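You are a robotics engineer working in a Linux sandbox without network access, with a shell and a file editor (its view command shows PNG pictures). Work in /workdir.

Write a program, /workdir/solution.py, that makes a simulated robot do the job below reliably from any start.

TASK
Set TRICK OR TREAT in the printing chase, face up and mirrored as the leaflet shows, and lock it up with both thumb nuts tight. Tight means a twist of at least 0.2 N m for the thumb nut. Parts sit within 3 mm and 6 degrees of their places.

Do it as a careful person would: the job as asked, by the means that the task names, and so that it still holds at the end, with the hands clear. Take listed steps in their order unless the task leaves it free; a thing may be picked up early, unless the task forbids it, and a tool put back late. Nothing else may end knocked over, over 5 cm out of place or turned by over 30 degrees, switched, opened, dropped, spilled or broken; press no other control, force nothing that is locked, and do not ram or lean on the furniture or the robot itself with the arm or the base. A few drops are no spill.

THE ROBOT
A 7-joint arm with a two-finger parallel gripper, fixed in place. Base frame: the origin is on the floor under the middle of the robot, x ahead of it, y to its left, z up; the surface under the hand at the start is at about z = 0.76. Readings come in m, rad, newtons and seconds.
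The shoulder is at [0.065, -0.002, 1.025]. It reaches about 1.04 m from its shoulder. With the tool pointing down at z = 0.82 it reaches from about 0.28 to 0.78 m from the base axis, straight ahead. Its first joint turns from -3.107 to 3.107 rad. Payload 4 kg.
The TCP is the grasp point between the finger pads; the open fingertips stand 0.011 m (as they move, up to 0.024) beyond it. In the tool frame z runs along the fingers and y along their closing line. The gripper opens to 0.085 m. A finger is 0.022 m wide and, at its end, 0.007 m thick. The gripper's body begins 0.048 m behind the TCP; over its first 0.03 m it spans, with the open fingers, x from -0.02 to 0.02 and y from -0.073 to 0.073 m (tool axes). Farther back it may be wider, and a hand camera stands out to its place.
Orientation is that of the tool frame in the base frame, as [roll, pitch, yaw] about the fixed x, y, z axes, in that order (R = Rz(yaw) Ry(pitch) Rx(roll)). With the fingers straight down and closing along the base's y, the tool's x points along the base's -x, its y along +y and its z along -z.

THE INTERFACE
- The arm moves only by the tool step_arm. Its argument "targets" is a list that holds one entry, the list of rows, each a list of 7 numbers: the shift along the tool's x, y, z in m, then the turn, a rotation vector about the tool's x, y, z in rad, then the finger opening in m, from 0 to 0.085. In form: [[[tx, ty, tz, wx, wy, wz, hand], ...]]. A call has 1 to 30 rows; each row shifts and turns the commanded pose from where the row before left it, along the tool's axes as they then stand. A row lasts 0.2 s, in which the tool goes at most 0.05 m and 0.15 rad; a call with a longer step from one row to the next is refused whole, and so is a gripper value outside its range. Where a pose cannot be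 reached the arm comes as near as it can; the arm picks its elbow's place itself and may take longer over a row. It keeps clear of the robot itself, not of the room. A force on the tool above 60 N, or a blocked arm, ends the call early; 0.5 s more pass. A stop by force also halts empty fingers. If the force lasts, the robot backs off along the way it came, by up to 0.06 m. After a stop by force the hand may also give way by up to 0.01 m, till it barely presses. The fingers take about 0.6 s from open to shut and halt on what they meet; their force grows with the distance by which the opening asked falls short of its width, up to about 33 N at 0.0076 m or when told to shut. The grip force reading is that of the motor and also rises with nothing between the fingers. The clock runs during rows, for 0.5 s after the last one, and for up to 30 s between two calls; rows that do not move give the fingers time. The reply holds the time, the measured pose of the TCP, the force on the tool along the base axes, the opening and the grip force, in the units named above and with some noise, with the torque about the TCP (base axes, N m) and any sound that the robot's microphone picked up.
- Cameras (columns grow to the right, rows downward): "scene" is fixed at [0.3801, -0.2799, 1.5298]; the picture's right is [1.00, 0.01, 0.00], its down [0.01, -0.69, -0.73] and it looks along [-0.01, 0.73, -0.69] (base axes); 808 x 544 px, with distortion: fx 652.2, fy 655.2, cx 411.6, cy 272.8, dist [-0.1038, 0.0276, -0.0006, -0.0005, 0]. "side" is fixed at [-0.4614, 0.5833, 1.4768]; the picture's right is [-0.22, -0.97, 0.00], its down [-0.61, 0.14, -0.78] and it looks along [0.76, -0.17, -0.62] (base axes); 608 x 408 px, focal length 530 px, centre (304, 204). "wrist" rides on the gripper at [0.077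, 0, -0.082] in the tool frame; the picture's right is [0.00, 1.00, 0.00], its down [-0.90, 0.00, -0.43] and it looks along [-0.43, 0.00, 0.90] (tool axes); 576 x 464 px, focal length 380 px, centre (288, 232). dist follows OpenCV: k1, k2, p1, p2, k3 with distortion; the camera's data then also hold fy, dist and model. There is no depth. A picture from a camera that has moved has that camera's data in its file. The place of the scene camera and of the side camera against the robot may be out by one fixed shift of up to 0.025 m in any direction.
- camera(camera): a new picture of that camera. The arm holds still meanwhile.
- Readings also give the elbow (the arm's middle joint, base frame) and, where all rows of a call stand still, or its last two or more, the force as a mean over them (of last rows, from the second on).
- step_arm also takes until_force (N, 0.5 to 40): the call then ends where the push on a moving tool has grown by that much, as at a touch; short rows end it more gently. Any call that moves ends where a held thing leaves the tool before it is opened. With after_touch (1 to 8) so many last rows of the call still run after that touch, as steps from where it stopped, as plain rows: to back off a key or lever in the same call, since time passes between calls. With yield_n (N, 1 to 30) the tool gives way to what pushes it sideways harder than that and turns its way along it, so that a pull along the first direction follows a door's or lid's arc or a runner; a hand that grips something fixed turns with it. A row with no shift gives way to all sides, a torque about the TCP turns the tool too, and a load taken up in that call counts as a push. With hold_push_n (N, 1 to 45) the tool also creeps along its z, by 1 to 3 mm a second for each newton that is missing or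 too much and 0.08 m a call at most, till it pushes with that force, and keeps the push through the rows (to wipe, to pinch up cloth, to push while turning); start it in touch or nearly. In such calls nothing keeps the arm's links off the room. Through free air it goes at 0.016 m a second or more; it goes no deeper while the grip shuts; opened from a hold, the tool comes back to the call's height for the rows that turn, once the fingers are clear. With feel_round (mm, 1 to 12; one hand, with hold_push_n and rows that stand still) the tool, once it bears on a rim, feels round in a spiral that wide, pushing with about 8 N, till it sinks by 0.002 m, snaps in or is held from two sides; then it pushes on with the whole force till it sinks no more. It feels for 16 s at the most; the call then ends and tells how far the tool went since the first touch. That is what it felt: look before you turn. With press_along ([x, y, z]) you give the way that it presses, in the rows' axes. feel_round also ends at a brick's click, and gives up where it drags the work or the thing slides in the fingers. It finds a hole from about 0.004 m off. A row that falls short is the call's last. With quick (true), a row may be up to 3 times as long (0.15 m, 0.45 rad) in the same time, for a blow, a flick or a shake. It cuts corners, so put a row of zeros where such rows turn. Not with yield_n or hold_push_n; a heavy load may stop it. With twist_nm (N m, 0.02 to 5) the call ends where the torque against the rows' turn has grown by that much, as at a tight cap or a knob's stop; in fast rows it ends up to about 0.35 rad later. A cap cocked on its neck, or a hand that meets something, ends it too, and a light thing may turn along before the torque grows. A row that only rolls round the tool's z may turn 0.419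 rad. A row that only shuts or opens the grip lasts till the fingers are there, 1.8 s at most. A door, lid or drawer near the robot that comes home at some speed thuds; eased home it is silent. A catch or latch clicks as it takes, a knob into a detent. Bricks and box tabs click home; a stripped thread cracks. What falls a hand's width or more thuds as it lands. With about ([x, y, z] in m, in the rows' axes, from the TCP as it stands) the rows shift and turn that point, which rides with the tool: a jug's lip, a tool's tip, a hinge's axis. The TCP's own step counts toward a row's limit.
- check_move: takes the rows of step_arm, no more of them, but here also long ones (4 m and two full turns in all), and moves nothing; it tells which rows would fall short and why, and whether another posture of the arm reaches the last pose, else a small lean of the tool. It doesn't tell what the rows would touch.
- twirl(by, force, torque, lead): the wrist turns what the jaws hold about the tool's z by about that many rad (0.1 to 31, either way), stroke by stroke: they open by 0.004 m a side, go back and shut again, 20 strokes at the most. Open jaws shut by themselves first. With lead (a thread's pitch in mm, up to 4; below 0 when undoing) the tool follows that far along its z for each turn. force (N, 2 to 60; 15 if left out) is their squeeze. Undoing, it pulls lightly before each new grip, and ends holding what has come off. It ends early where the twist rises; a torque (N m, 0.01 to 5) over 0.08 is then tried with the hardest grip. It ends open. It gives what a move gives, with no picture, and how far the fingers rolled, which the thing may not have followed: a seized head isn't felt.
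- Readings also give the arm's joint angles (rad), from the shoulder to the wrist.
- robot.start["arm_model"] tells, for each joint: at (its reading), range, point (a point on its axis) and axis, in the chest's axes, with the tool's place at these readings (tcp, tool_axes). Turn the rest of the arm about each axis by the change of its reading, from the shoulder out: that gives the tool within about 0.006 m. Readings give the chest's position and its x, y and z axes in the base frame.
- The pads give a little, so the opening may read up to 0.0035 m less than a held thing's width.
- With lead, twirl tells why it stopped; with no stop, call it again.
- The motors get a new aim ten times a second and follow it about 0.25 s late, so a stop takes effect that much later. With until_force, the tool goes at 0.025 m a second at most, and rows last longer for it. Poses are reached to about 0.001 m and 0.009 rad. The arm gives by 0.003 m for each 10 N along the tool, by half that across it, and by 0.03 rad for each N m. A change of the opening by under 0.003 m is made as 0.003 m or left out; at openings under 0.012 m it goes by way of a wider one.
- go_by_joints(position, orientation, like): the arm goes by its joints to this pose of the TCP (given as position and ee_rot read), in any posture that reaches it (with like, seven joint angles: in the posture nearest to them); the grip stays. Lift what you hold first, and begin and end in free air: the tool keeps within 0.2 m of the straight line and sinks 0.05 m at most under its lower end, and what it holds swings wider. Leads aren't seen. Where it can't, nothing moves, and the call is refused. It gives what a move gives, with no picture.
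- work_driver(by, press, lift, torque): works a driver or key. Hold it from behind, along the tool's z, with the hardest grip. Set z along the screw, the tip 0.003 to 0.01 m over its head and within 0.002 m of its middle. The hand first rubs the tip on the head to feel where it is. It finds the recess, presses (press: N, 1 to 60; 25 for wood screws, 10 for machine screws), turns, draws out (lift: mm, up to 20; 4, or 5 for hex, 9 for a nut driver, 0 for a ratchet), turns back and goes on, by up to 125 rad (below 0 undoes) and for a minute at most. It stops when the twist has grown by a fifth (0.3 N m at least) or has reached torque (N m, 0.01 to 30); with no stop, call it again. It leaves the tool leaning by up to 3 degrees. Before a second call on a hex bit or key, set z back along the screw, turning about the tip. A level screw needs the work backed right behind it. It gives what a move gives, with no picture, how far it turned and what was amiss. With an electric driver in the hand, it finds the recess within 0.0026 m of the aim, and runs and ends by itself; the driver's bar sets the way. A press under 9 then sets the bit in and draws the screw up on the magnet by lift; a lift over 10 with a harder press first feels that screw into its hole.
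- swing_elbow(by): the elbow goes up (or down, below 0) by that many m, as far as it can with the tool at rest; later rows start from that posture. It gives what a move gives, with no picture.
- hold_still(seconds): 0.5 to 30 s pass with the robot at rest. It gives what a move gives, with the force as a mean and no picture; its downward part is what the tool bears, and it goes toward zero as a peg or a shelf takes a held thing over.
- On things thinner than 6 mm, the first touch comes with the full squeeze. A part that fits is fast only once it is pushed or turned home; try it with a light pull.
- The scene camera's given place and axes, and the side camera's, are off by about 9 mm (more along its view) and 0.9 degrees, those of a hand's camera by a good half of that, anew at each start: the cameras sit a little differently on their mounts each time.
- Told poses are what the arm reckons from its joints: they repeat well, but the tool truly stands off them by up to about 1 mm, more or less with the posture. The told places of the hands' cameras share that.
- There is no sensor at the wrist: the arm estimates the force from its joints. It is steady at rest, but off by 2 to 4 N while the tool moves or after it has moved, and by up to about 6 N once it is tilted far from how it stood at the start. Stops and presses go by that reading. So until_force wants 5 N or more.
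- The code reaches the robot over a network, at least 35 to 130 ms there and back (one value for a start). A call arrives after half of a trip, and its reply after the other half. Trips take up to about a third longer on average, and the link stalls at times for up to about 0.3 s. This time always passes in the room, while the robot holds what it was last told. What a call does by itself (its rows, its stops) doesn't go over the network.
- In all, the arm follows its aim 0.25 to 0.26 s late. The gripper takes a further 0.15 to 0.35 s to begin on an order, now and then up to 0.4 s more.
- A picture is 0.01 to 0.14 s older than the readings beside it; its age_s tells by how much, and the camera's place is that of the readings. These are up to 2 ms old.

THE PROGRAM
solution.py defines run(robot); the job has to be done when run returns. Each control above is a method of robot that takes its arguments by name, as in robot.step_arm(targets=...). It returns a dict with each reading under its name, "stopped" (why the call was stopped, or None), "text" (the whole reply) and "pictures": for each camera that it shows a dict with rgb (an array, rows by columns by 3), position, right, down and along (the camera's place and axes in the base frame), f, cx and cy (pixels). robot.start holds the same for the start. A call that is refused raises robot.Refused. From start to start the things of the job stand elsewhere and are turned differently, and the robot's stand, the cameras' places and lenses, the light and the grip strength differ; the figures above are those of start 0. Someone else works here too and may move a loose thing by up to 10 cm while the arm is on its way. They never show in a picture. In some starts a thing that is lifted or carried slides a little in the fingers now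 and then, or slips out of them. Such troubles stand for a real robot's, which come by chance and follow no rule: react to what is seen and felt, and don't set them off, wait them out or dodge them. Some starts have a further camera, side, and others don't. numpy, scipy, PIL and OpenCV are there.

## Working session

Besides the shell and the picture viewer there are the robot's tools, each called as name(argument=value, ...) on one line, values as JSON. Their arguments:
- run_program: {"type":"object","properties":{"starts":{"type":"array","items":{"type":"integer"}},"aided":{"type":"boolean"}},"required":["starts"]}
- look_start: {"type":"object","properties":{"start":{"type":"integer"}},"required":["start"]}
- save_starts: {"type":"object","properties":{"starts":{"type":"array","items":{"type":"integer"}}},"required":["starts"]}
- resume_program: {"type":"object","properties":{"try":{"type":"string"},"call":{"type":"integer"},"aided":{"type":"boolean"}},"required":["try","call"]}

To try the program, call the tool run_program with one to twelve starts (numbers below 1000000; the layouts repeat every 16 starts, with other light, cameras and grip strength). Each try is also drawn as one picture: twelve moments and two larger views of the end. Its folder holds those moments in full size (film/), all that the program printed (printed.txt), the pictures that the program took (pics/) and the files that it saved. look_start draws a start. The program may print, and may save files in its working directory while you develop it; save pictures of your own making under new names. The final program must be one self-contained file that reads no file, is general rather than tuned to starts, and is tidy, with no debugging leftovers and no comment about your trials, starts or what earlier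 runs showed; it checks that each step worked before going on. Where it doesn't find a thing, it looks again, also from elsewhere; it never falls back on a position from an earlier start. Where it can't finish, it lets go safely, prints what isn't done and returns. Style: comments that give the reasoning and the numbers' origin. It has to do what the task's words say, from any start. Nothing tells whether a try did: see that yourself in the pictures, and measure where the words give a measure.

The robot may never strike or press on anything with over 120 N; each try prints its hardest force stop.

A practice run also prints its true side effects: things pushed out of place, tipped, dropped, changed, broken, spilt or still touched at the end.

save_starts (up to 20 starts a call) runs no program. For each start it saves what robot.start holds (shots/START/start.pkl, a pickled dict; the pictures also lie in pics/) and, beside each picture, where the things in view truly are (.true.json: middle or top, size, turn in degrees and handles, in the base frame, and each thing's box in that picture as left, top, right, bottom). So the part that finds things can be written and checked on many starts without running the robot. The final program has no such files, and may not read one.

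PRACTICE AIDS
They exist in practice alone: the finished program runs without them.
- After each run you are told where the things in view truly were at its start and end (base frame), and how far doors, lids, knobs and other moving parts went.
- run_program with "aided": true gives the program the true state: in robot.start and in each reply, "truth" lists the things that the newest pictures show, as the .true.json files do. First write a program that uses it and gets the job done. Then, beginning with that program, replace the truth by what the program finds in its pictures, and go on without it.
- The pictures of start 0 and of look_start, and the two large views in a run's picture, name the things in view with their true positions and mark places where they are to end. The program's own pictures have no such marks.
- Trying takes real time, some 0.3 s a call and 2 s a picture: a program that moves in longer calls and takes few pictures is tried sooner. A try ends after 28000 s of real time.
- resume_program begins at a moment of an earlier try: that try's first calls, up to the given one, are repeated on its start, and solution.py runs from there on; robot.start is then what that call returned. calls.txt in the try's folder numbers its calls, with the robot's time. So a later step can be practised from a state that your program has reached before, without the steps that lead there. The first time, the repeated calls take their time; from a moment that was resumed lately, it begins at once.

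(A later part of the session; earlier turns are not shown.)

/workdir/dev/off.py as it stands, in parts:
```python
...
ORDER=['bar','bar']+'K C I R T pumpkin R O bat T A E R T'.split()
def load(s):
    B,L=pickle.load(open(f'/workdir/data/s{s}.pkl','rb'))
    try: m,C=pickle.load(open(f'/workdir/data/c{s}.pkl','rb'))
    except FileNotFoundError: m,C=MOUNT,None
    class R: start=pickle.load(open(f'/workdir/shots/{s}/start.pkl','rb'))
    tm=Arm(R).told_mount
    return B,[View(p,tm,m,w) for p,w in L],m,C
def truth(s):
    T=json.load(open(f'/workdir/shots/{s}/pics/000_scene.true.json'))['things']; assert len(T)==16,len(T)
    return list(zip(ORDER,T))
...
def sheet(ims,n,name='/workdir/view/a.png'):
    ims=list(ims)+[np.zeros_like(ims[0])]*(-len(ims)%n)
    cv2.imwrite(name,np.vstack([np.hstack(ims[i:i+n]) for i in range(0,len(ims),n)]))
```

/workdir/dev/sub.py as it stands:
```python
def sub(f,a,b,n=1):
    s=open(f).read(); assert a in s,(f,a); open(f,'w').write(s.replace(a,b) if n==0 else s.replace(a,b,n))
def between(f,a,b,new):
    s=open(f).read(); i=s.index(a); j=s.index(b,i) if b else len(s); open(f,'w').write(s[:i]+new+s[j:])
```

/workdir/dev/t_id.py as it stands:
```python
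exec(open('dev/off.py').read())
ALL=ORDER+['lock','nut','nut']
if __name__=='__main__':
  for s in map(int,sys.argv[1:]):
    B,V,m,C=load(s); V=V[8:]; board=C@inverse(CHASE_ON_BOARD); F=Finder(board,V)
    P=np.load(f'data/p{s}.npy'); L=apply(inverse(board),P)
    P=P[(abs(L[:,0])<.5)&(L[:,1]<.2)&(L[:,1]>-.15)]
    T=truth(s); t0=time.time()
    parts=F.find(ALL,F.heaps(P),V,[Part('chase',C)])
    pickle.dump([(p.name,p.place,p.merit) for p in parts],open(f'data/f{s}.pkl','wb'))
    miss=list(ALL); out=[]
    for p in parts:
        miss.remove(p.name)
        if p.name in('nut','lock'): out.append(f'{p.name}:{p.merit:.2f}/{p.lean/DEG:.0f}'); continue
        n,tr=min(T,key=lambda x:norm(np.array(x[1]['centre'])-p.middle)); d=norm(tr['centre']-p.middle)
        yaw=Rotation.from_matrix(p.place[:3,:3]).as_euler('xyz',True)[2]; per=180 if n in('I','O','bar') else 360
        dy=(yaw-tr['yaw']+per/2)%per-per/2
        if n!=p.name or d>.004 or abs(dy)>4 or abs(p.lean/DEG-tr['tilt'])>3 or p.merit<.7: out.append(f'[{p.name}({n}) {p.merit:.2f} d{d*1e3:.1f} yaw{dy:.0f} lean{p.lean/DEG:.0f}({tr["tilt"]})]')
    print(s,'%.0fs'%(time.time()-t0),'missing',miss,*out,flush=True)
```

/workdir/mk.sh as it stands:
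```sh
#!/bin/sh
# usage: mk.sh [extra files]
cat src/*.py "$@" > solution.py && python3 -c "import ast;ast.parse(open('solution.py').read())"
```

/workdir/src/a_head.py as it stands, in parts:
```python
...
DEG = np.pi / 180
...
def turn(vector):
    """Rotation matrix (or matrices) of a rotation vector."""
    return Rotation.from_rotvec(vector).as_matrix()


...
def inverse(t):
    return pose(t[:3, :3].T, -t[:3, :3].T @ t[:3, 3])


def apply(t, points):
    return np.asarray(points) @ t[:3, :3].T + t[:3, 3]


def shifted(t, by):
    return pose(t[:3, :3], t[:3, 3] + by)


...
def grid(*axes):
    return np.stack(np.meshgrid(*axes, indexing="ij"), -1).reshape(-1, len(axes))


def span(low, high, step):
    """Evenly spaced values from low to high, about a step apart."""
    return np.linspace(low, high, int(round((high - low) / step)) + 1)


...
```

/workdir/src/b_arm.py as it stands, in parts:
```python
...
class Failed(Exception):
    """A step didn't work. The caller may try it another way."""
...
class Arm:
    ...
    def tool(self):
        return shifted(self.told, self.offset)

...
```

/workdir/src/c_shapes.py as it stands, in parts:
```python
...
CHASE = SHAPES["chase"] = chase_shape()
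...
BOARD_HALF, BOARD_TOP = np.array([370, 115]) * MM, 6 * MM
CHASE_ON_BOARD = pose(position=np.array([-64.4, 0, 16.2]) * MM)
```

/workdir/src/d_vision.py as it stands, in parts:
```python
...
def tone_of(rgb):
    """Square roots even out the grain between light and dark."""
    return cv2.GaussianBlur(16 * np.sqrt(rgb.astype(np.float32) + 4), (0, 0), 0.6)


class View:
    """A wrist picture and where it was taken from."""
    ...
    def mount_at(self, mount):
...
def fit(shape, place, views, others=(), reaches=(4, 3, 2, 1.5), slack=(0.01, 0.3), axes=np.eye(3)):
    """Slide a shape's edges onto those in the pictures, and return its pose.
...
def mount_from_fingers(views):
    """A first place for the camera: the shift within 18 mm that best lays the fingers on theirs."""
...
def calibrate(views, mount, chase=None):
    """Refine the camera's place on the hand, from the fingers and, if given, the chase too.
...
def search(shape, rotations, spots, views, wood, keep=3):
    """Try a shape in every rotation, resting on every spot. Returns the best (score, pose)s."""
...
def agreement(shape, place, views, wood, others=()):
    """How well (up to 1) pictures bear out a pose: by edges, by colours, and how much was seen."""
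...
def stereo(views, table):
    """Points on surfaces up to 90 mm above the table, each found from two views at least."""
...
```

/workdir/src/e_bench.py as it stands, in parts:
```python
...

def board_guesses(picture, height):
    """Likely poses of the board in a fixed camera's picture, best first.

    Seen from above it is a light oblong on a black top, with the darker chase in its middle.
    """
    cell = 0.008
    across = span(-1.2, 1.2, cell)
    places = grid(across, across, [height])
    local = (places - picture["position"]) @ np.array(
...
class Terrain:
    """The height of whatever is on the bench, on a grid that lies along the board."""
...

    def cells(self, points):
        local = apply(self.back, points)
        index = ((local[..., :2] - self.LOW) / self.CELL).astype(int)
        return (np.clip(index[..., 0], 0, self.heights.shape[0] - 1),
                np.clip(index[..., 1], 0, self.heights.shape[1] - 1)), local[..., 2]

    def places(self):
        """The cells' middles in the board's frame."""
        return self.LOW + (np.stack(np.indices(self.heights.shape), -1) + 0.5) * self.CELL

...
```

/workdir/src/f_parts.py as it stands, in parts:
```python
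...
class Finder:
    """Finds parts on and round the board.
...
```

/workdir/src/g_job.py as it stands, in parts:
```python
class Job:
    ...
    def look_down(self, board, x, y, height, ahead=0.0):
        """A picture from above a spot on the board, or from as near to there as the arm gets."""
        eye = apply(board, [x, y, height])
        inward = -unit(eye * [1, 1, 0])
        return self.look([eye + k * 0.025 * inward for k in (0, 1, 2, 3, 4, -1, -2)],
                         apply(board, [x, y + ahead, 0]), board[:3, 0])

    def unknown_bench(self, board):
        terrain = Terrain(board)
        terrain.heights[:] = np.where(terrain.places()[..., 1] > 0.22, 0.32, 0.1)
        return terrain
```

```bash
cd /workdir && pkill -f t_id.py; python3 - <<'E'
exec(open('dev/sub.py').read())
f='src/g_job.py'
between(f,'    def unknown_bench',None,'''    def find_chase(self):
        """Find the chase roughly with a fixed camera, then closely with the wrist camera."""
        arm = self.arm
        for camera in [name for name in ("scene", "side") if name in self.robot.start["pictures"]]:
            for guess in board_guesses(self.robot.start["pictures"][camera], TABLE + BOARD_TOP):
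                guess = shifted(guess, -BOARD_TOP * Z)
                self.terrain = Terrain.unknown(guess)
                views = self.scan(guess, [(0, 0), (0.05, -0.05), (-0.05, -0.04)], 0.32)
                if len(views) < 2:
                    continue
                arm.mount, _ = calibrate(views, mount_from_fingers(views))
                yaws = grid([0, 90, 180, 270], span(-12, 12, 3)).sum(1) * DEG
                offsets = span(-0.08, 0.08, 0.004)
                wood = Finder(guess, views).wood
                for _, chase in search(CHASE, turn(yaws[:, None] * Z) @ guess[:3, :3],
                                       apply(guess, grid(offsets, offsets, [BOARD_TOP])), views, wood):
                    chase = fit(CHASE, chase, views, reaches=(6, 5, 4, 3, 2, 1.5),
                                slack=(0.01, 0.01, 0.003, 0.003, 0.003, 0.1))
                    if agreement(CHASE, chase, views, wood)[0] > 0.52:
                        return chase, views
        raise Failed("the chase wasn't found")

    def scan(self, board, spots, height):
        views = [self.look_down(board, x, y, height, (0.02 - y) / 2) for x, y in spots]
        return [view for view in views if view]

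    def sweep_bench(self, board, rows):
        """Pictures in a zigzag along the board, so that each spot is seen from several sides."""
        along = span(-0.46, 0.46, 0.04) * -np.sign(apply(inverse(board), self.arm.tool[:3, 3])[0])
        return self.scan(board, zip(along, itertools.cycle(rows)), 0.26)
''')
sub('src/e_bench.py','''    def cells(self, points):''','''    @staticmethod
    def unknown(board):
        """What to assume before the survey: tall things behind the board, low ones elsewhere."""
        terrain = Terrain(board)
        terrain.heights[:] = np.where(terrain.places()[..., 1] > 0.22, 0.32, 0.1)
        return terrain

    def cells(self, points):''')
sub('src/e_bench.py','''def board_guesses(''','''TABLE = 0.76                                          # about; the chase gives it more closely


def board_guesses(''')
E
cat > dev/collect.py <<'E'
import pickle
def run(robot):
    job=Job(robot); arm=job.arm
    chase,v0=job.find_chase()
    board=chase@inverse(CHASE_ON_BOARD); job.terrain=Terrain.unknown(board)
    V=job.sweep_bench(board,(-0.08,0.01,0.10))
    m,chase=calibrate(v0+V,arm.mount,chase)
    pickle.dump(([(v.rgb,v.tool,v.opening,v.focus,v.centre) for v in v0+V],m,chase,len(v0)),open('survey.pkl','wb'))
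    print(len(V),arm.reply['time'])
E
./mk.sh dev/collect.py
```

```text
(no output)
```

run_program(starts=[16,17,18,19,20,21,22,23])

```text
start 16: the program ran to its end; ended at 91 s after 60 calls; force stops 0; side effects: none; picture: runs/010_start16/film.png
truly, at the start (base frame, m): spacing bar middle [0.571, 0.182, 0.773], turned 46.0 degrees; spacing bar middle [0.669, 0.326, 0.772], turned 88.0 degrees; wood letter block middle [0.422, 0.569, 0.775], turned -168.0 degrees; wood letter block middle [0.146, 0.544, 0.778], turned -103.0 degrees; wood letter block middle [0.233, 0.573, 0.778], turned 101.0 degrees; wood letter block middle [0.51, 0.377, 0.778], turned 65.0 degrees; wood letter block middle [0.293, 0.371, 0.778], turned -144.0 degrees; pumpkin block middle [0.523, 0.223, 0.778], turned 164.0 degrees; wood letter block middle [0.089, 0.554, 0.776], turned 128.0 degrees; wood letter block middle [0.223, 0.511, 0.778], turned 49.0 degrees; bat block middle [0.499, 0.469, 0.778], turned 62.0 degrees; wood letter block middle [0.074, 0.758, 0.772], turned -63.0 degrees; wood letter block middle [0.274, 0.672, 0.778], turned -8.0 degrees; wood letter block middle [0.607, 0.256, 0.778], turned 21.0 degrees; wood letter block middle [0.2, 0.444, 0.777], turned -72.0 degrees; wood letter block middle [0.556, 0.351, 0.778], turned 143.0 degrees
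truly, at the end (base frame, m): spacing bar middle [0.571, 0.182, 0.773], turned 46.0 degrees; spacing bar middle [0.669, 0.326, 0.772], turned 88.0 degrees; wood letter block middle [0.422, 0.569, 0.775], turned -168.0 degrees; wood letter block middle [0.146, 0.544, 0.778], turned -103.0 degrees; wood letter block middle [0.233, 0.573, 0.778], turned 101.0 degrees; wood letter block middle [0.51, 0.377, 0.778], turned 65.0 degrees; wood letter block middle [0.293, 0.371, 0.778], turned -144.0 degrees; pumpkin block middle [0.523, 0.223, 0.778], turned 164.0 degrees; wood letter block middle [0.089, 0.554, 0.776], turned 128.0 degrees; wood letter block middle [0.223, 0.511, 0.778], turned 49.0 degrees; bat block middle [0.499, 0.469, 0.778], turned 62.0 degrees; wood letter block middle [0.074, 0.758, 0.772], turned -63.0 degrees; wood letter block middle [0.274, 0.672, 0.778], turned -8.0 degrees; wood letter block middle [0.607, 0.256, 0.778], turned 21.0 degrees; wood letter block middle [0.2, 0.444, 0.777], turned -72.0 degrees; wood letter block middle [0.556, 0.351, 0.778], turned 143.0 degrees
24 91.2

start 17: the program ran to its end; ended at 94 s after 61 calls; force stops 0; side effects: none; picture: runs/010_start17/film.png
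truly, at the start (base frame, m): spacing bar middle [0.443, 0.328, 0.773], turned 27.0 degrees; spacing bar middle [0.523, 0.2, 0.773], turned 143.0 degrees; wood letter block middle [0.221, 0.551, 0.778], turned 58.0 degrees; wood letter block middle [0.325, 0.734, 0.776], turned -78.0 degrees; wood letter block middle [0.372, 0.351, 0.778], turned -117.0 degrees; wood letter block middle [0.524, 0.377, 0.778], turned 153.0 degrees; wood letter block middle [0.478, 0.436, 0.778], turned 95.0 degrees; pumpkin block middle [0.638, 0.37, 0.778], turned 98.0 degrees; wood letter block middle [0.158, 0.687, 0.778], turned 42.0 degrees; wood letter block middle [0.297, 0.61, 0.778], turned -65.0 degrees; bat block middle [0.463, 0.589, 0.777], turned -22.0 degrees; wood letter block middle [0.266, 0.48, 0.778], turned 40.0 degrees; wood letter block middle [0.257, 0.716, 0.778], turned -19.0 degrees; wood letter block middle [0.717, 0.23, 0.772], turned -90.0 degrees; wood letter block middle [0.157, 0.821, 0.772], turned -56.0 degrees; wood letter block middle [0.393, 0.637, 0.778], turned -52.0 degrees
truly, at the end (base frame, m): spacing bar middle [0.443, 0.328, 0.773], turned 27.0 degrees; spacing bar middle [0.523, 0.2, 0.773], turned 143.0 degrees; wood letter block middle [0.221, 0.551, 0.778], turned 58.0 degrees; wood letter block middle [0.325, 0.734, 0.776], turned -78.0 degrees; wood letter block middle [0.372, 0.351, 0.778], turned -117.0 degrees; wood letter block middle [0.524, 0.377, 0.778], turned 153.0 degrees; wood letter block middle [0.478, 0.436, 0.778], turned 95.0 degrees; pumpkin block middle [0.638, 0.37, 0.778], turned 98.0 degrees; wood letter block middle [0.158, 0.687, 0.778], turned 42.0 degrees; wood letter block middle [0.297, 0.61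, 0.778], turned -65.0 degrees; bat block middle [0.463, 0.589, 0.777], turned -22.0 degrees; wood letter block middle [0.266, 0.48, 0.778], turned 40.0 degrees; wood letter block middle [0.257, 0.716, 0.778], turned -19.0 degrees; wood letter block middle [0.717, 0.23, 0.772], turned -90.0 degrees; wood letter block middle [0.157, 0.821, 0.772], turned -56.0 degrees; wood letter block middle [0.393, 0.637, 0.778], turned -52.0 degrees
24 93.9

start 18: the program ran to its end; ended at 100 s after 60 calls; force stops 0; side effects: none; picture: runs/010_start18/film.png
truly, at the start (base frame, m): spacing bar middle [0.667, 0.318, 0.772], turned 158.0 degrees; spacing bar middle [0.485, 0.223, 0.773], turned 135.0 degrees; wood letter block middle [0.267, 0.479, 0.778], turned 16.0 degrees; wood letter block middle [0.109, 0.659, 0.778], turned 146.0 degrees; wood letter block middle [0.208, 0.461, 0.778], turned 179.0 degrees; wood letter block middle [0.542, 0.247, 0.778], turned -69.0 degrees; wood letter block middle [0.444, 0.527, 0.778], turned 167.0 degrees; pumpkin block middle [0.272, 0.366, 0.775], turned -142.0 degrees; wood letter block middle [0.045, 0.665, 0.772], turned -53.0 degrees; wood letter block middle [0.674, 0.185, 0.776], turned 21.0 degrees; bat block middle [0.274, 0.591, 0.778], turned -103.0 degrees; wood letter block middle [0.069, 0.711, 0.772], turned 149.0 degrees; wood letter block middle [0.27, 0.662, 0.778], turned -127.0 degrees; wood letter block middle [0.424, 0.295, 0.778], turned 107.0 degrees; wood letter block middle [0.282, 0.719, 0.772], turned -64.0 degrees; wood letter block middle [0.377, 0.591, 0.778], turned 102.0 degrees
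truly, at the end (base frame, m): spacing bar middle [0.667, 0.318, 0.772], turned 158.0 degrees; spacing bar middle [0.485, 0.223, 0.773], turned 135.0 degrees; wood letter block middle [0.267, 0.479, 0.778], turned 16.0 degrees; wood letter block middle [0.109, 0.659, 0.778], turned 146.0 degrees; wood letter block middle [0.208, 0.461, 0.778], turned 179.0 degrees; wood letter block middle [0.542, 0.247, 0.778], turned -69.0 degrees; wood letter block middle [0.444, 0.527, 0.778], turned 167.0 degrees; pumpkin block middle [0.272, 0.366, 0.775], turned -142.0 degrees; wood letter block middle [0.045, 0.665, 0.772], turned -53.0 degrees; wood letter block middle [0.674, 0.185, 0.776], turned 21.0 degrees; bat block middle [0.274, 0.591, 0.778], turned -103.0 degrees; wood letter block middle [0.069, 0.711, 0.772], turned 149.0 degrees; wood letter block middle [0.27, 0.662, 0.778], turned -127.0 degrees; wood letter block middle [0.424, 0.295, 0.778], turned 107.0 degrees; wood letter block middle [0.282, 0.719, 0.772], turned -64.0 degrees; wood letter block middle [0.377, 0.591, 0.778], turned 102.0 degrees
24 99.6

start 19: the program ran to its end; ended at 109 s after 67 calls; force stops 0; side effects: none; picture: runs/010_start19/film.png
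truly, at the start (base frame, m): spacing bar middle [0.622, 0.111, 0.771], turned -179.0 degrees; spacing bar middle [0.533, 0.339, 0.773], turned -52.0 degrees; wood letter block middle [0.117, 0.659, 0.778], turned -58.0 degrees; wood letter block middle [0.211, 0.674, 0.778], turned -153.0 degrees; wood letter block middle [0.331, 0.559, 0.778], turned 142.0 degrees; wood letter block middle [0.543, 0.079, 0.778], turned -22.0 degrees; wood letter block middle [0.096, 0.723, 0.772], turned -80.0 degrees; pumpkin block middle [0.484, 0.1, 0.778], turned -27.0 degrees; wood letter block middle [0.156, 0.417, 0.777], turned -66.0 degrees; wood letter block middle [0.495, 0.417, 0.777], turned 118.0 degrees; bat block middle [0.255, 0.598, 0.778], turned -101.0 degrees; wood letter block middle [0.298, 0.3, 0.778], turned -38.0 degrees; wood letter block middle [0.259, 0.511, 0.778], turned 92.0 degrees; wood letter block middle [0.394, 0.173, 0.772], turned -135.0 degrees; wood letter block middle [0.341, 0.252, 0.778], turned -14.0 degrees; wood letter block middle [0.499, 0.255, 0.778], turned -114.0 degrees
truly, at the end (base frame, m): spacing bar middle [0.622, 0.111, 0.771], turned -179.0 degrees; spacing bar middle [0.533, 0.339, 0.773], turned -52.0 degrees; wood letter block middle [0.117, 0.659, 0.778], turned -58.0 degrees; wood letter block middle [0.211, 0.674, 0.778], turned -153.0 degrees; wood letter block middle [0.331, 0.559, 0.778], turned 142.0 degrees; wood letter block middle [0.543, 0.079, 0.778], turned -22.0 degrees; wood letter block middle [0.096, 0.723, 0.772], turned -80.0 degrees; pumpkin block middle [0.484, 0.1, 0.778], turned -27.0 degrees; wood letter block middle [0.156, 0.417, 0.777], turned -66.0 degrees; wood letter block middle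 [0.495, 0.417, 0.777], turned 118.0 degrees; bat block middle [0.255, 0.598, 0.778], turned -101.0 degrees; wood letter block middle [0.298, 0.3, 0.778], turned -38.0 degrees; wood letter block middle [0.259, 0.511, 0.778], turned 92.0 degrees; wood letter block middle [0.394, 0.173, 0.772], turned -135.0 degrees; wood letter block middle [0.341, 0.252, 0.778], turned -14.0 degrees; wood letter block middle [0.499, 0.255, 0.778], turned -114.0 degrees
24 108.9

start 20: the program ran to its end; ended at 95 s after 62 calls; force stops 0; side effects: none; picture: runs/010_start20/film.png
truly, at the start (base frame, m): spacing bar middle [0.689, -0.063, 0.773], turned -180.0 degrees; spacing bar middle [0.806, 0.048, 0.773], turned 101.0 degrees; wood letter block middle [0.261, 0.388, 0.778], turned 137.0 degrees; wood letter block middle [0.532, 0.321, 0.778], turned -67.0 degrees; wood letter block middle [0.34, 0.557, 0.772], turned 105.0 degrees; wood letter block middle [0.906, 0.008, 0.776], turned 141.0 degrees; wood letter block middle [0.367, 0.274, 0.778], turned 67.0 degrees; pumpkin block middle [0.689, 0.056, 0.778], turned 73.0 degrees; wood letter block middle [0.481, 0.418, 0.778], turned -140.0 degrees; wood letter block middle [0.761, -0.032, 0.778], turned 9.0 degrees; bat block middle [0.687, 0.224, 0.777], turned -114.0 degrees; wood letter block middle [0.394, 0.487, 0.778], turned -157.0 degrees; wood letter block middle [0.601, 0.313, 0.776], turned -28.0 degrees; wood letter block middle [0.823, -0.102, 0.775], turned 23.0 degrees; wood letter block middle [0.219, 0.413, 0.772], turned -33.0 degrees; wood letter block middle [0.481, 0.271, 0.778], turned 170.0 degrees
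truly, at the end (base frame, m): spacing bar middle [0.689, -0.063, 0.773], turned -180.0 degrees; spacing bar middle [0.806, 0.048, 0.773], turned 101.0 degrees; wood letter block middle [0.261, 0.388, 0.778], turned 137.0 degrees; wood letter block middle [0.532, 0.321, 0.778], turned -67.0 degrees; wood letter block middle [0.34, 0.557, 0.772], turned 105.0 degrees; wood letter block middle [0.906, 0.008, 0.776], turned 141.0 degrees; wood letter block middle [0.367, 0.274, 0.778], turned 67.0 degrees; pumpkin block middle [0.689, 0.056, 0.778], turned 73.0 degrees; wood letter block middle [0.481, 0.418, 0.778], turned -140.0 degrees; wood letter block middle [0.761, -0.032, 0.778], turned 9.0 degrees; bat block middle [0.687, 0.224, 0.777], turned -114.0 degrees; wood letter block middle [0.394, 0.487, 0.778], turned -157.0 degrees; wood letter block middle [0.601, 0.313, 0.776], turned -28.0 degrees; wood letter block middle [0.823, -0.102, 0.775], turned 23.0 degrees; wood letter block middle [0.219, 0.413, 0.772], turned -33.0 degrees; wood letter block middle [0.481, 0.271, 0.778], turned 170.0 degrees
24 95.1

start 21: the program ran to its end; ended at 115 s after 67 calls; force stops 0; side effects: none; picture: runs/010_start21/film.png
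truly, at the start (base frame, m): spacing bar middle [0.62, -0.346, 0.773], turned -94.0 degrees; spacing bar middle [0.688, -0.326, 0.773], turned -58.0 degrees; wood letter block middle [0.517, 0.148, 0.778], turned 160.0 degrees; wood letter block middle [0.61, 0.234, 0.778], turned -92.0 degrees; wood letter block middle [0.455, 0.078, 0.776], turned -131.0 degrees; wood letter block middle [0.534, -0.432, 0.772], turned -50.0 degrees; wood letter block middle [0.697, 0.126, 0.776], turned -73.0 degrees; pumpkin block middle [0.623, -0.232, 0.778], turned 63.0 degrees; wood letter block middle [0.506, 0.094, 0.778], turned 106.0 degrees; wood letter block middle [0.544, -0.378, 0.778], turned -162.0 degrees; bat block middle [0.526, 0.403, 0.772], turned -6.0 degrees; wood letter block middle [0.679, 0.326, 0.778], turned -80.0 degrees; wood letter block middle [0.709, 0.286, 0.772], turned 69.0 degrees; wood letter block middle [0.633, -0.115, 0.778], turned 103.0 degrees; wood letter block middle [0.701, 0.398, 0.772], turned 148.0 degrees; wood letter block middle [0.481, -0.12, 0.778], turned -74.0 degrees
truly, at the end (base frame, m): spacing bar middle [0.62, -0.346, 0.773], turned -94.0 degrees; spacing bar middle [0.688, -0.326, 0.773], turned -58.0 degrees; wood letter block middle [0.517, 0.148, 0.778], turned 160.0 degrees; wood letter block middle [0.61, 0.234, 0.778], turned -92.0 degrees; wood letter block middle [0.455, 0.078, 0.776], turned -131.0 degrees; wood letter block middle [0.534, -0.432, 0.772], turned -50.0 degrees; wood letter block middle [0.697, 0.126, 0.776], turned -73.0 degrees; pumpkin block middle [0.623, -0.232, 0.778], turned 63.0 degrees; wood letter block middle [0.506, 0.094, 0.778], turned 106.0 degrees; wood letter block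 middle [0.544, -0.378, 0.778], turned -162.0 degrees; bat block middle [0.526, 0.403, 0.772], turned -6.0 degrees; wood letter block middle [0.679, 0.326, 0.778], turned -80.0 degrees; wood letter block middle [0.709, 0.286, 0.772], turned 69.0 degrees; wood letter block middle [0.633, -0.115, 0.778], turned 103.0 degrees; wood letter block middle [0.701, 0.398, 0.772], turned 148.0 degrees; wood letter block middle [0.481, -0.12, 0.778], turned -74.0 degrees
24 114.7

start 22: the program ran to its end; ended at 96 s after 63 calls; force stops 0; side effects: none; picture: runs/010_start22/film.png
truly, at the start (base frame, m): spacing bar middle [0.498, 0.201, 0.773], turned 48.0 degrees; spacing bar middle [0.591, 0.41, 0.772], turned 34.0 degrees; wood letter block middle [0.178, 0.646, 0.778], turned 176.0 degrees; wood letter block middle [0.15, 0.567, 0.778], turned -149.0 degrees; wood letter block middle [0.296, 0.632, 0.778], turned -40.0 degrees; wood letter block middle [0.476, 0.252, 0.778], turned -46.0 degrees; wood letter block middle [0.01, 0.666, 0.778], turned -170.0 degrees; pumpkin block middle [0.367, 0.303, 0.778], turned 165.0 degrees; wood letter block middle [0.23, 0.588, 0.778], turned 49.0 degrees; wood letter block middle [0.216, 0.429, 0.777], turned 99.0 degrees; bat block middle [0.412, 0.578, 0.776], turned 23.0 degrees; wood letter block middle [0.036, 0.779, 0.77], turned -51.0 degrees; wood letter block middle [0.22, 0.696, 0.778], turned -32.0 degrees; wood letter block middle [0.655, 0.33, 0.776], turned -95.0 degrees; wood letter block middle [0.131, 0.661, 0.778], turned -52.0 degrees; wood letter block middle [0.467, 0.401, 0.778], turned 122.0 degrees
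truly, at the end (base frame, m): spacing bar middle [0.498, 0.201, 0.773], turned 48.0 degrees; spacing bar middle [0.591, 0.41, 0.772], turned 34.0 degrees; wood letter block middle [0.178, 0.646, 0.778], turned 176.0 degrees; wood letter block middle [0.15, 0.567, 0.778], turned -149.0 degrees; wood letter block middle [0.296, 0.632, 0.778], turned -40.0 degrees; wood letter block middle [0.476, 0.252, 0.778], turned -46.0 degrees; wood letter block middle [0.01, 0.666, 0.778], turned -170.0 degrees; pumpkin block middle [0.367, 0.303, 0.778], turned 165.0 degrees; wood letter block middle [0.23, 0.588, 0.778], turned 49.0 degrees; wood letter block middle [0.216, 0.429, 0.777], turned 99.0 degrees; bat block middle [0.412, 0.578, 0.776], turned 23.0 degrees; wood letter block middle [0.036, 0.779, 0.77], turned -51.0 degrees; wood letter block middle [0.22, 0.696, 0.778], turned -32.0 degrees; wood letter block middle [0.655, 0.33, 0.776], turned -95.0 degrees; wood letter block middle [0.131, 0.661, 0.778], turned -52.0 degrees; wood letter block middle [0.467, 0.401, 0.778], turned 122.0 degrees
24 95.6

start 23: the program ran to its end; ended at 101 s after 62 calls; force stops 0; side effects: none; picture: runs/010_start23/film.png
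truly, at the start (base frame, m): spacing bar middle [0.722, 0.2, 0.767], turned -45.0 degrees; spacing bar middle [0.521, 0.062, 0.773], turned 140.0 degrees; wood letter block middle [0.234, 0.443, 0.772], turned -68.0 degrees; wood letter block middle [0.26, 0.345, 0.778], turned -172.0 degrees; wood letter block middle [0.341, 0.529, 0.772], turned -93.0 degrees; wood letter block middle [0.694, -0.096, 0.778], turned -157.0 degrees; wood letter block middle [0.38, 0.272, 0.778], turned -145.0 degrees; pumpkin block middle [0.665, 0.256, 0.775], turned -2.0 degrees; wood letter block middle [0.434, 0.464, 0.778], turned -169.0 degrees; wood letter block middle [0.767, -0.074, 0.778], turned 143.0 degrees; bat block middle [0.458, 0.116, 0.777], turned -59.0 degrees; wood letter block middle [0.348, 0.342, 0.778], turned 161.0 degrees; wood letter block middle [0.412, 0.397, 0.778], turned 28.0 degrees; wood letter block middle [0.689, 0.067, 0.778], turned 136.0 degrees; wood letter block middle [0.402, 0.198, 0.778], turned 111.0 degrees; wood letter block middle [0.803, 0.125, 0.772], turned -135.0 degrees
truly, at the end (base frame, m): spacing bar middle [0.722, 0.2, 0.767], turned -45.0 degrees; spacing bar middle [0.521, 0.062, 0.773], turned 140.0 degrees; wood letter block middle [0.234, 0.443, 0.772], turned -68.0 degrees; wood letter block middle [0.26, 0.345, 0.778], turned -172.0 degrees; wood letter block middle [0.341, 0.529, 0.772], turned -93.0 degrees; wood letter block middle [0.694, -0.096, 0.778], turned -157.0 degrees; wood letter block middle [0.38, 0.272, 0.778], turned -145.0 degrees; pumpkin block middle [0.665, 0.256, 0.775], turned -2.0 degrees; wood letter block middle [0.434, 0.464, 0.778], turned -169.0 degrees; wood letter block middle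 [0.767, -0.074, 0.778], turned 143.0 degrees; bat block middle [0.458, 0.116, 0.777], turned -59.0 degrees; wood letter block middle [0.348, 0.342, 0.778], turned 161.0 degrees; wood letter block middle [0.412, 0.397, 0.778], turned 28.0 degrees; wood letter block middle [0.689, 0.067, 0.778], turned 136.0 degrees; wood letter block middle [0.402, 0.198, 0.778], turned 111.0 degrees; wood letter block middle [0.803, 0.125, 0.772], turned -135.0 degrees
24 100.9
```

run_program(starts=[24,25,26,28,29,30])

```text
start 24: the program ran to its end; ended at 101 s after 62 calls; force stops 0; side effects: none; picture: runs/011_start24/film.png
truly, at the start (base frame, m): spacing bar middle [0.58, -0.15, 0.773], turned -90.0 degrees; spacing bar middle [0.656, -0.197, 0.773], turned -151.0 degrees; wood letter block middle [0.703, 0.322, 0.775], turned -126.0 degrees; wood letter block middle [0.52, 0.318, 0.778], turned 3.0 degrees; wood letter block middle [0.703, 0.451, 0.772], turned 20.0 degrees; wood letter block middle [0.577, -0.058, 0.778], turned 67.0 degrees; wood letter block middle [0.702, 0.143, 0.775], turned -94.0 degrees; pumpkin block middle [0.684, -0.129, 0.778], turned -82.0 degrees; wood letter block middle [0.571, 0.328, 0.778], turned 74.0 degrees; wood letter block middle [0.562, -0.238, 0.778], turned -143.0 degrees; bat block middle [0.697, 0.064, 0.776], turned -100.0 degrees; wood letter block middle [0.622, 0.379, 0.778], turned -42.0 degrees; wood letter block middle [0.474, 0.307, 0.778], turned 118.0 degrees; wood letter block middle [0.462, -0.151, 0.778], turned -160.0 degrees; wood letter block middle [0.609, 0.541, 0.772], turned -35.0 degrees; wood letter block middle [0.544, -0.116, 0.778], turned -26.0 degrees
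truly, at the end (base frame, m): spacing bar middle [0.58, -0.15, 0.773], turned -90.0 degrees; spacing bar middle [0.656, -0.197, 0.773], turned -151.0 degrees; wood letter block middle [0.703, 0.322, 0.775], turned -126.0 degrees; wood letter block middle [0.52, 0.318, 0.778], turned 3.0 degrees; wood letter block middle [0.703, 0.451, 0.772], turned 20.0 degrees; wood letter block middle [0.577, -0.058, 0.778], turned 67.0 degrees; wood letter block middle [0.702, 0.143, 0.775], turned -94.0 degrees; pumpkin block middle [0.684, -0.129, 0.778], turned -82.0 degrees; wood letter block middle [0.571, 0.328, 0.778], turned 74.0 degrees; wood letter block middle [0.562, -0.238, 0.778], turned -143.0 degrees; bat block middle [0.697, 0.064, 0.776], turned -100.0 degrees; wood letter block middle [0.622, 0.379, 0.778], turned -42.0 degrees; wood letter block middle [0.474, 0.307, 0.778], turned 118.0 degrees; wood letter block middle [0.462, -0.151, 0.778], turned -160.0 degrees; wood letter block middle [0.609, 0.541, 0.772], turned -35.0 degrees; wood letter block middle [0.544, -0.116, 0.778], turned -26.0 degrees
24 100.7

start 25: the program ran to its end; ended at 97 s after 61 calls; force stops 0; side effects: none; picture: runs/011_start25/film.png
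truly, at the start (base frame, m): spacing bar middle [0.655, 0.248, 0.773], turned -155.0 degrees; spacing bar middle [0.642, 0.362, 0.772], turned -161.0 degrees; wood letter block middle [0.044, 0.68, 0.778], turned 133.0 degrees; wood letter block middle [0.392, 0.617, 0.769], turned -156.0 degrees; wood letter block middle [0.147, 0.611, 0.778], turned -140.0 degrees; wood letter block middle [0.477, 0.319, 0.778], turned 94.0 degrees; wood letter block middle [0.187, 0.722, 0.778], turned -177.0 degrees; pumpkin block middle [0.554, 0.219, 0.778], turned -160.0 degrees; wood letter block middle [0.258, 0.73, 0.776], turned 153.0 degrees; wood letter block middle [0.539, 0.459, 0.775], turned -169.0 degrees; bat block middle [0.162, 0.829, 0.772], turned 76.0 degrees; wood letter block middle [0.239, 0.413, 0.778], turned 107.0 degrees; wood letter block middle [0.476, 0.487, 0.778], turned -139.0 degrees; wood letter block middle [0.575, 0.115, 0.772], turned 63.0 degrees; wood letter block middle [0.169, 0.547, 0.778], turned -150.0 degrees; wood letter block middle [0.482, 0.207, 0.778], turned 62.0 degrees
truly, at the end (base frame, m): spacing bar middle [0.655, 0.248, 0.773], turned -155.0 degrees; spacing bar middle [0.642, 0.362, 0.772], turned -161.0 degrees; wood letter block middle [0.044, 0.68, 0.778], turned 133.0 degrees; wood letter block middle [0.392, 0.617, 0.769], turned -156.0 degrees; wood letter block middle [0.147, 0.611, 0.778], turned -140.0 degrees; wood letter block middle [0.477, 0.319, 0.778], turned 94.0 degrees; wood letter block middle [0.187, 0.722, 0.778], turned -177.0 degrees; pumpkin block middle [0.554, 0.219, 0.778], turned -160.0 degrees; wood letter block middle [0.258, 0.73, 0.776], turned 153.0 degrees; wood letter block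 middle [0.539, 0.459, 0.775], turned -169.0 degrees; bat block middle [0.162, 0.829, 0.772], turned 76.0 degrees; wood letter block middle [0.239, 0.413, 0.778], turned 107.0 degrees; wood letter block middle [0.476, 0.487, 0.778], turned -139.0 degrees; wood letter block middle [0.575, 0.115, 0.772], turned 63.0 degrees; wood letter block middle [0.169, 0.547, 0.778], turned -150.0 degrees; wood letter block middle [0.482, 0.207, 0.778], turned 62.0 degrees
24 96.7

start 26: the program ran to its end; ended at 99 s after 63 calls; force stops 0; side effects: none; picture: runs/011_start26/film.png
truly, at the start (base frame, m): spacing bar middle [0.391, 0.311, 0.773], turned 28.0 degrees; spacing bar middle [0.532, 0.352, 0.773], turned -58.0 degrees; wood letter block middle [0.265, 0.376, 0.776], turned 125.0 degrees; wood letter block middle [0.203, 0.566, 0.778], turned 11.0 degrees; wood letter block middle [0.215, 0.677, 0.778], turned 113.0 degrees; wood letter block middle [0.635, 0.367, 0.772], turned -170.0 degrees; wood letter block middle [0.424, 0.593, 0.77], turned -134.0 degrees; pumpkin block middle [0.595, 0.214, 0.772], turned 42.0 degrees; wood letter block middle [0.042, 0.804, 0.772], turned -10.0 degrees; wood letter block middle [0.496, 0.436, 0.778], turned -68.0 degrees; bat block middle [0.229, 0.756, 0.776], turned -84.0 degrees; wood letter block middle [0.187, 0.467, 0.778], turned 113.0 degrees; wood letter block middle [0.098, 0.648, 0.778], turned -104.0 degrees; wood letter block middle [0.505, 0.312, 0.778], turned -110.0 degrees; wood letter block middle [0.043, 0.634, 0.778], turned 126.0 degrees; wood letter block middle [0.456, 0.212, 0.778], turned 56.0 degrees
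truly, at the end (base frame, m): spacing bar middle [0.391, 0.311, 0.773], turned 28.0 degrees; spacing bar middle [0.532, 0.352, 0.773], turned -58.0 degrees; wood letter block middle [0.265, 0.376, 0.776], turned 125.0 degrees; wood letter block middle [0.203, 0.566, 0.778], turned 11.0 degrees; wood letter block middle [0.215, 0.677, 0.778], turned 113.0 degrees; wood letter block middle [0.635, 0.367, 0.772], turned -170.0 degrees; wood letter block middle [0.424, 0.593, 0.77], turned -134.0 degrees; pumpkin block middle [0.595, 0.214, 0.772], turned 42.0 degrees; wood letter block middle [0.042, 0.804, 0.772], turned -10.0 degrees; wood letter block middle [0.496, 0.436, 0.778], turned -68.0 degrees; bat block middle [0.229, 0.756, 0.776], turned -84.0 degrees; wood letter block middle [0.187, 0.467, 0.778], turned 113.0 degrees; wood letter block middle [0.098, 0.648, 0.778], turned -104.0 degrees; wood letter block middle [0.505, 0.312, 0.778], turned -110.0 degrees; wood letter block middle [0.043, 0.634, 0.778], turned 126.0 degrees; wood letter block middle [0.456, 0.212, 0.778], turned 56.0 degrees
24 98.8

start 28: the program ran to its end; ended at 85 s after 57 calls; force stops 0; side effects: none; picture: runs/011_start28/film.png
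truly, at the start (base frame, m): spacing bar middle [0.467, -0.056, 0.773], turned -63.0 degrees; spacing bar middle [0.597, -0.121, 0.773], turned 48.0 degrees; wood letter block middle [0.652, 0.263, 0.775], turned 74.0 degrees; wood letter block middle [0.452, 0.399, 0.778], turned -131.0 degrees; wood letter block middle [0.478, 0.339, 0.778], turned -93.0 degrees; wood letter block middle [0.584, 0.041, 0.778], turned 75.0 degrees; wood letter block middle [0.51, 0.294, 0.778], turned 22.0 degrees; pumpkin block middle [0.45, 0.068, 0.778], turned -167.0 degrees; wood letter block middle [0.405, 0.502, 0.777], turned -76.0 degrees; wood letter block middle [0.628, -0.244, 0.772], turned -90.0 degrees; bat block middle [0.656, 0.391, 0.775], turned -83.0 degrees; wood letter block middle [0.626, 0.501, 0.778], turned -100.0 degrees; wood letter block middle [0.541, 0.41, 0.778], turned -155.0 degrees; wood letter block middle [0.412, -0.151, 0.778], turned -142.0 degrees; wood letter block middle [0.553, 0.586, 0.772], turned 93.0 degrees; wood letter block middle [0.663, -0.042, 0.77], turned 167.0 degrees
truly, at the end (base frame, m): spacing bar middle [0.467, -0.056, 0.773], turned -63.0 degrees; spacing bar middle [0.597, -0.121, 0.773], turned 48.0 degrees; wood letter block middle [0.652, 0.263, 0.775], turned 74.0 degrees; wood letter block middle [0.452, 0.399, 0.778], turned -131.0 degrees; wood letter block middle [0.478, 0.339, 0.778], turned -93.0 degrees; wood letter block middle [0.584, 0.041, 0.778], turned 75.0 degrees; wood letter block middle [0.51, 0.294, 0.778], turned 22.0 degrees; pumpkin block middle [0.45, 0.068, 0.778], turned -167.0 degrees; wood letter block middle [0.405, 0.502, 0.777], turned -76.0 degrees; wood letter block middle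 [0.628, -0.244, 0.772], turned -90.0 degrees; bat block middle [0.656, 0.391, 0.775], turned -83.0 degrees; wood letter block middle [0.626, 0.501, 0.778], turned -100.0 degrees; wood letter block middle [0.541, 0.41, 0.778], turned -155.0 degrees; wood letter block middle [0.412, -0.151, 0.778], turned -142.0 degrees; wood letter block middle [0.553, 0.586, 0.772], turned 93.0 degrees; wood letter block middle [0.663, -0.042, 0.77], turned 167.0 degrees
24 84.9

start 29: the program ran to its end; ended at 98 s after 62 calls; force stops 0; side effects: none; picture: runs/011_start29/film.png
truly, at the start (base frame, m): spacing bar middle [0.588, 0.146, 0.772], turned 122.0 degrees; spacing bar middle [0.685, 0.271, 0.773], turned -9.0 degrees; wood letter block middle [0.261, 0.555, 0.778], turned 95.0 degrees; wood letter block middle [0.466, 0.494, 0.778], turned 72.0 degrees; wood letter block middle [0.309, 0.663, 0.778], turned 37.0 degrees; wood letter block middle [0.515, 0.45, 0.778], turned -43.0 degrees; wood letter block middle [0.455, 0.558, 0.77], turned 49.0 degrees; pumpkin block middle [0.482, 0.348, 0.778], turned -3.0 degrees; wood letter block middle [0.148, 0.587, 0.778], turned -12.0 degrees; wood letter block middle [0.441, 0.276, 0.778], turned 27.0 degrees; bat block middle [0.309, 0.6, 0.778], turned -45.0 degrees; wood letter block middle [0.156, 0.831, 0.772], turned -176.0 degrees; wood letter block middle [0.212, 0.446, 0.778], turned -120.0 degrees; wood letter block middle [0.581, 0.415, 0.772], turned -108.0 degrees; wood letter block middle [0.073, 0.602, 0.778], turned 8.0 degrees; wood letter block middle [0.412, 0.571, 0.776], turned 143.0 degrees
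truly, at the end (base frame, m): spacing bar middle [0.588, 0.146, 0.772], turned 122.0 degrees; spacing bar middle [0.685, 0.271, 0.773], turned -9.0 degrees; wood letter block middle [0.261, 0.555, 0.778], turned 95.0 degrees; wood letter block middle [0.466, 0.494, 0.778], turned 72.0 degrees; wood letter block middle [0.309, 0.663, 0.778], turned 37.0 degrees; wood letter block middle [0.515, 0.45, 0.778], turned -43.0 degrees; wood letter block middle [0.455, 0.558, 0.77], turned 49.0 degrees; pumpkin block middle [0.482, 0.348, 0.778], turned -3.0 degrees; wood letter block middle [0.148, 0.587, 0.778], turned -12.0 degrees; wood letter block middle [0.441, 0.276, 0.778], turned 27.0 degrees; bat block middle [0.309, 0.6, 0.778], turned -45.0 degrees; wood letter block middle [0.156, 0.831, 0.772], turned -176.0 degrees; wood letter block middle [0.212, 0.446, 0.778], turned -120.0 degrees; wood letter block middle [0.581, 0.415, 0.772], turned -108.0 degrees; wood letter block middle [0.073, 0.602, 0.778], turned 8.0 degrees; wood letter block middle [0.412, 0.571, 0.776], turned 143.0 degrees
24 98.3

start 30: the program ran to its end; ended at 142 s after 87 calls; force stops 0; side effects: none; picture: runs/011_start30/film.png
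truly, at the start (base frame, m): spacing bar middle [0.628, 0.204, 0.772], turned 17.0 degrees; spacing bar middle [0.425, 0.301, 0.773], turned -40.0 degrees; wood letter block middle [0.371, 0.366, 0.778], turned 66.0 degrees; wood letter block middle [0.12, 0.75, 0.778], turned -77.0 degrees; wood letter block middle [0.404, 0.658, 0.775], turned -49.0 degrees; wood letter block middle [0.533, 0.375, 0.778], turned 10.0 degrees; wood letter block middle [0.225, 0.844, 0.774], turned -154.0 degrees; pumpkin block middle [0.621, 0.356, 0.778], turned -70.0 degrees; wood letter block middle [0.171, 0.665, 0.778], turned -96.0 degrees; wood letter block middle [0.687, 0.349, 0.778], turned -21.0 degrees; bat block middle [0.246, 0.539, 0.778], turned 156.0 degrees; wood letter block middle [0.286, 0.735, 0.778], turned -5.0 degrees; wood letter block middle [0.562, 0.511, 0.773], turned -146.0 degrees; wood letter block middle [0.713, 0.267, 0.772], turned 75.0 degrees; wood letter block middle [0.109, 0.648, 0.778], turned 67.0 degrees; wood letter block middle [0.438, 0.405, 0.778], turned 151.0 degrees
truly, at the end (base frame, m): spacing bar middle [0.628, 0.204, 0.772], turned 17.0 degrees; spacing bar middle [0.425, 0.301, 0.773], turned -40.0 degrees; wood letter block middle [0.371, 0.366, 0.778], turned 66.0 degrees; wood letter block middle [0.12, 0.75, 0.778], turned -77.0 degrees; wood letter block middle [0.404, 0.658, 0.775], turned -49.0 degrees; wood letter block middle [0.533, 0.375, 0.778], turned 10.0 degrees; wood letter block middle [0.225, 0.844, 0.774], turned -154.0 degrees; pumpkin block middle [0.621, 0.356, 0.778], turned -70.0 degrees; wood letter block middle [0.171, 0.665, 0.778], turned -96.0 degrees; wood letter block middle [0.687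, 0.349, 0.778], turned -21.0 degrees; bat block middle [0.246, 0.539, 0.778], turned 156.0 degrees; wood letter block middle [0.286, 0.735, 0.778], turned -5.0 degrees; wood letter block middle [0.562, 0.511, 0.773], turned -146.0 degrees; wood letter block middle [0.713, 0.267, 0.772], turned 75.0 degrees; wood letter block middle [0.109, 0.648, 0.778], turned 67.0 degrees; wood letter block middle [0.438, 0.405, 0.778], turned 151.0 degrees
24 142.3
```

```bash
cd /workdir && for d in runs/010_* runs/011_*; do s=${d##*start}; cp $d/survey.pkl data/s$s.pkl; done; du -sh runs; df -h . | tail -1; python3 - <<'E'
exec(open('dev/sub.py').read())
between('dev/off.py','def load(s):','def truth','''def load(s):
    L,m,C,n=pickle.load(open(f'/workdir/data/s{s}.pkl','rb'))
    return [mkview(*l,m) for l in L],m,C
def mkview(rgb,tool,opening,focus,centre,m):
    v=View.__new__(View); v.rgb,v.tool,v.opening,v.focus,v.centre=rgb,tool,opening,focus,centre; v.tone=tone_of(rgb); v.mount_at(m); return v
NEW=[16,17,18,19,20,21,22,23,24,25,26,28,29,30]
''')
sub('dev/off.py',"shots/{s}/pics/000_scene","shots/{s%16}/pics/000_scene")
E
cat > dev/t_st.py <<'E'
exec(open('dev/off.py').read())
import os
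ims=[]
for s in map(int,sys.argv[1:]):
    V,m,C=load(s); t=time.time(); board=C@inverse(CHASE_ON_BOARD)
    if not os.path.exists(f'data/p{s}.npy'):
        P=stereo(V,board[2,3]); print(s,len(P),round(time.time()-t,1),C[:3,3]); np.save(f'data/p{s}.npy',P)
    P=np.load(f'data/p{s}.npy')
    L=apply(inverse(board),P); L=L[np.argsort(L[:,2])]; im=np.zeros((330,840,3),np.uint8)
    u=(L[:,0]*700+420).astype(int); v=(220-L[:,1]*700).astype(int); ok=(u>=0)&(u<840)&(v>=0)&(v<330)&(L[:,2]>.011)
    col=cv2.applyColorMap((255*np.clip(L[:,2]/.09,0,1)).astype(np.uint8)[None],cv2.COLORMAP_JET)[0]
    im[v[ok],u[ok]]=col[ok]; ims.append(im)
sheet(ims[:6],2)
E
rm -f view/a.png; export OMP_NUM_THREADS=1 OPENCV_FOR_THREADS_NUM=1; python3 dev/t_st.py 16 17 18 19 21 22 23 > /tmp/a.txt & python3 dev/t_st.py 24 25 26 28 29 30 20; wait; cat /tmp/a.txt; python3 dev/t_st.py 20 24 25 26 28 30
```

```text
908M	runs
/dev/vda        252G  3.0G   79G   4% /
24 208366 10.8 [0.575 0.194 0.775]
25 228929 10.8 [0.304 0.509 0.776]
26 192823 10.9 [0.267 0.543 0.774]
28 221584 11.4 [0.526 0.245 0.776]
29 209764 11.0 [0.304 0.508 0.775]
30 230175 13.8 [0.34  0.543 0.775]
20 226715 14.6 [0.517 0.226 0.776]
16 238293 11.6 [0.304 0.509 0.776]
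17 215570 11.2 [0.34  0.544 0.776]
18 200978 11.1 [0.341 0.473 0.776]
19 209921 11.2 [0.304 0.438 0.775]
21 207311 10.6 [0.575 0.044 0.775]
22 207139 13.7 [0.269 0.544 0.775]
23 183973 13.7 [0.517 0.227 0.775]
```

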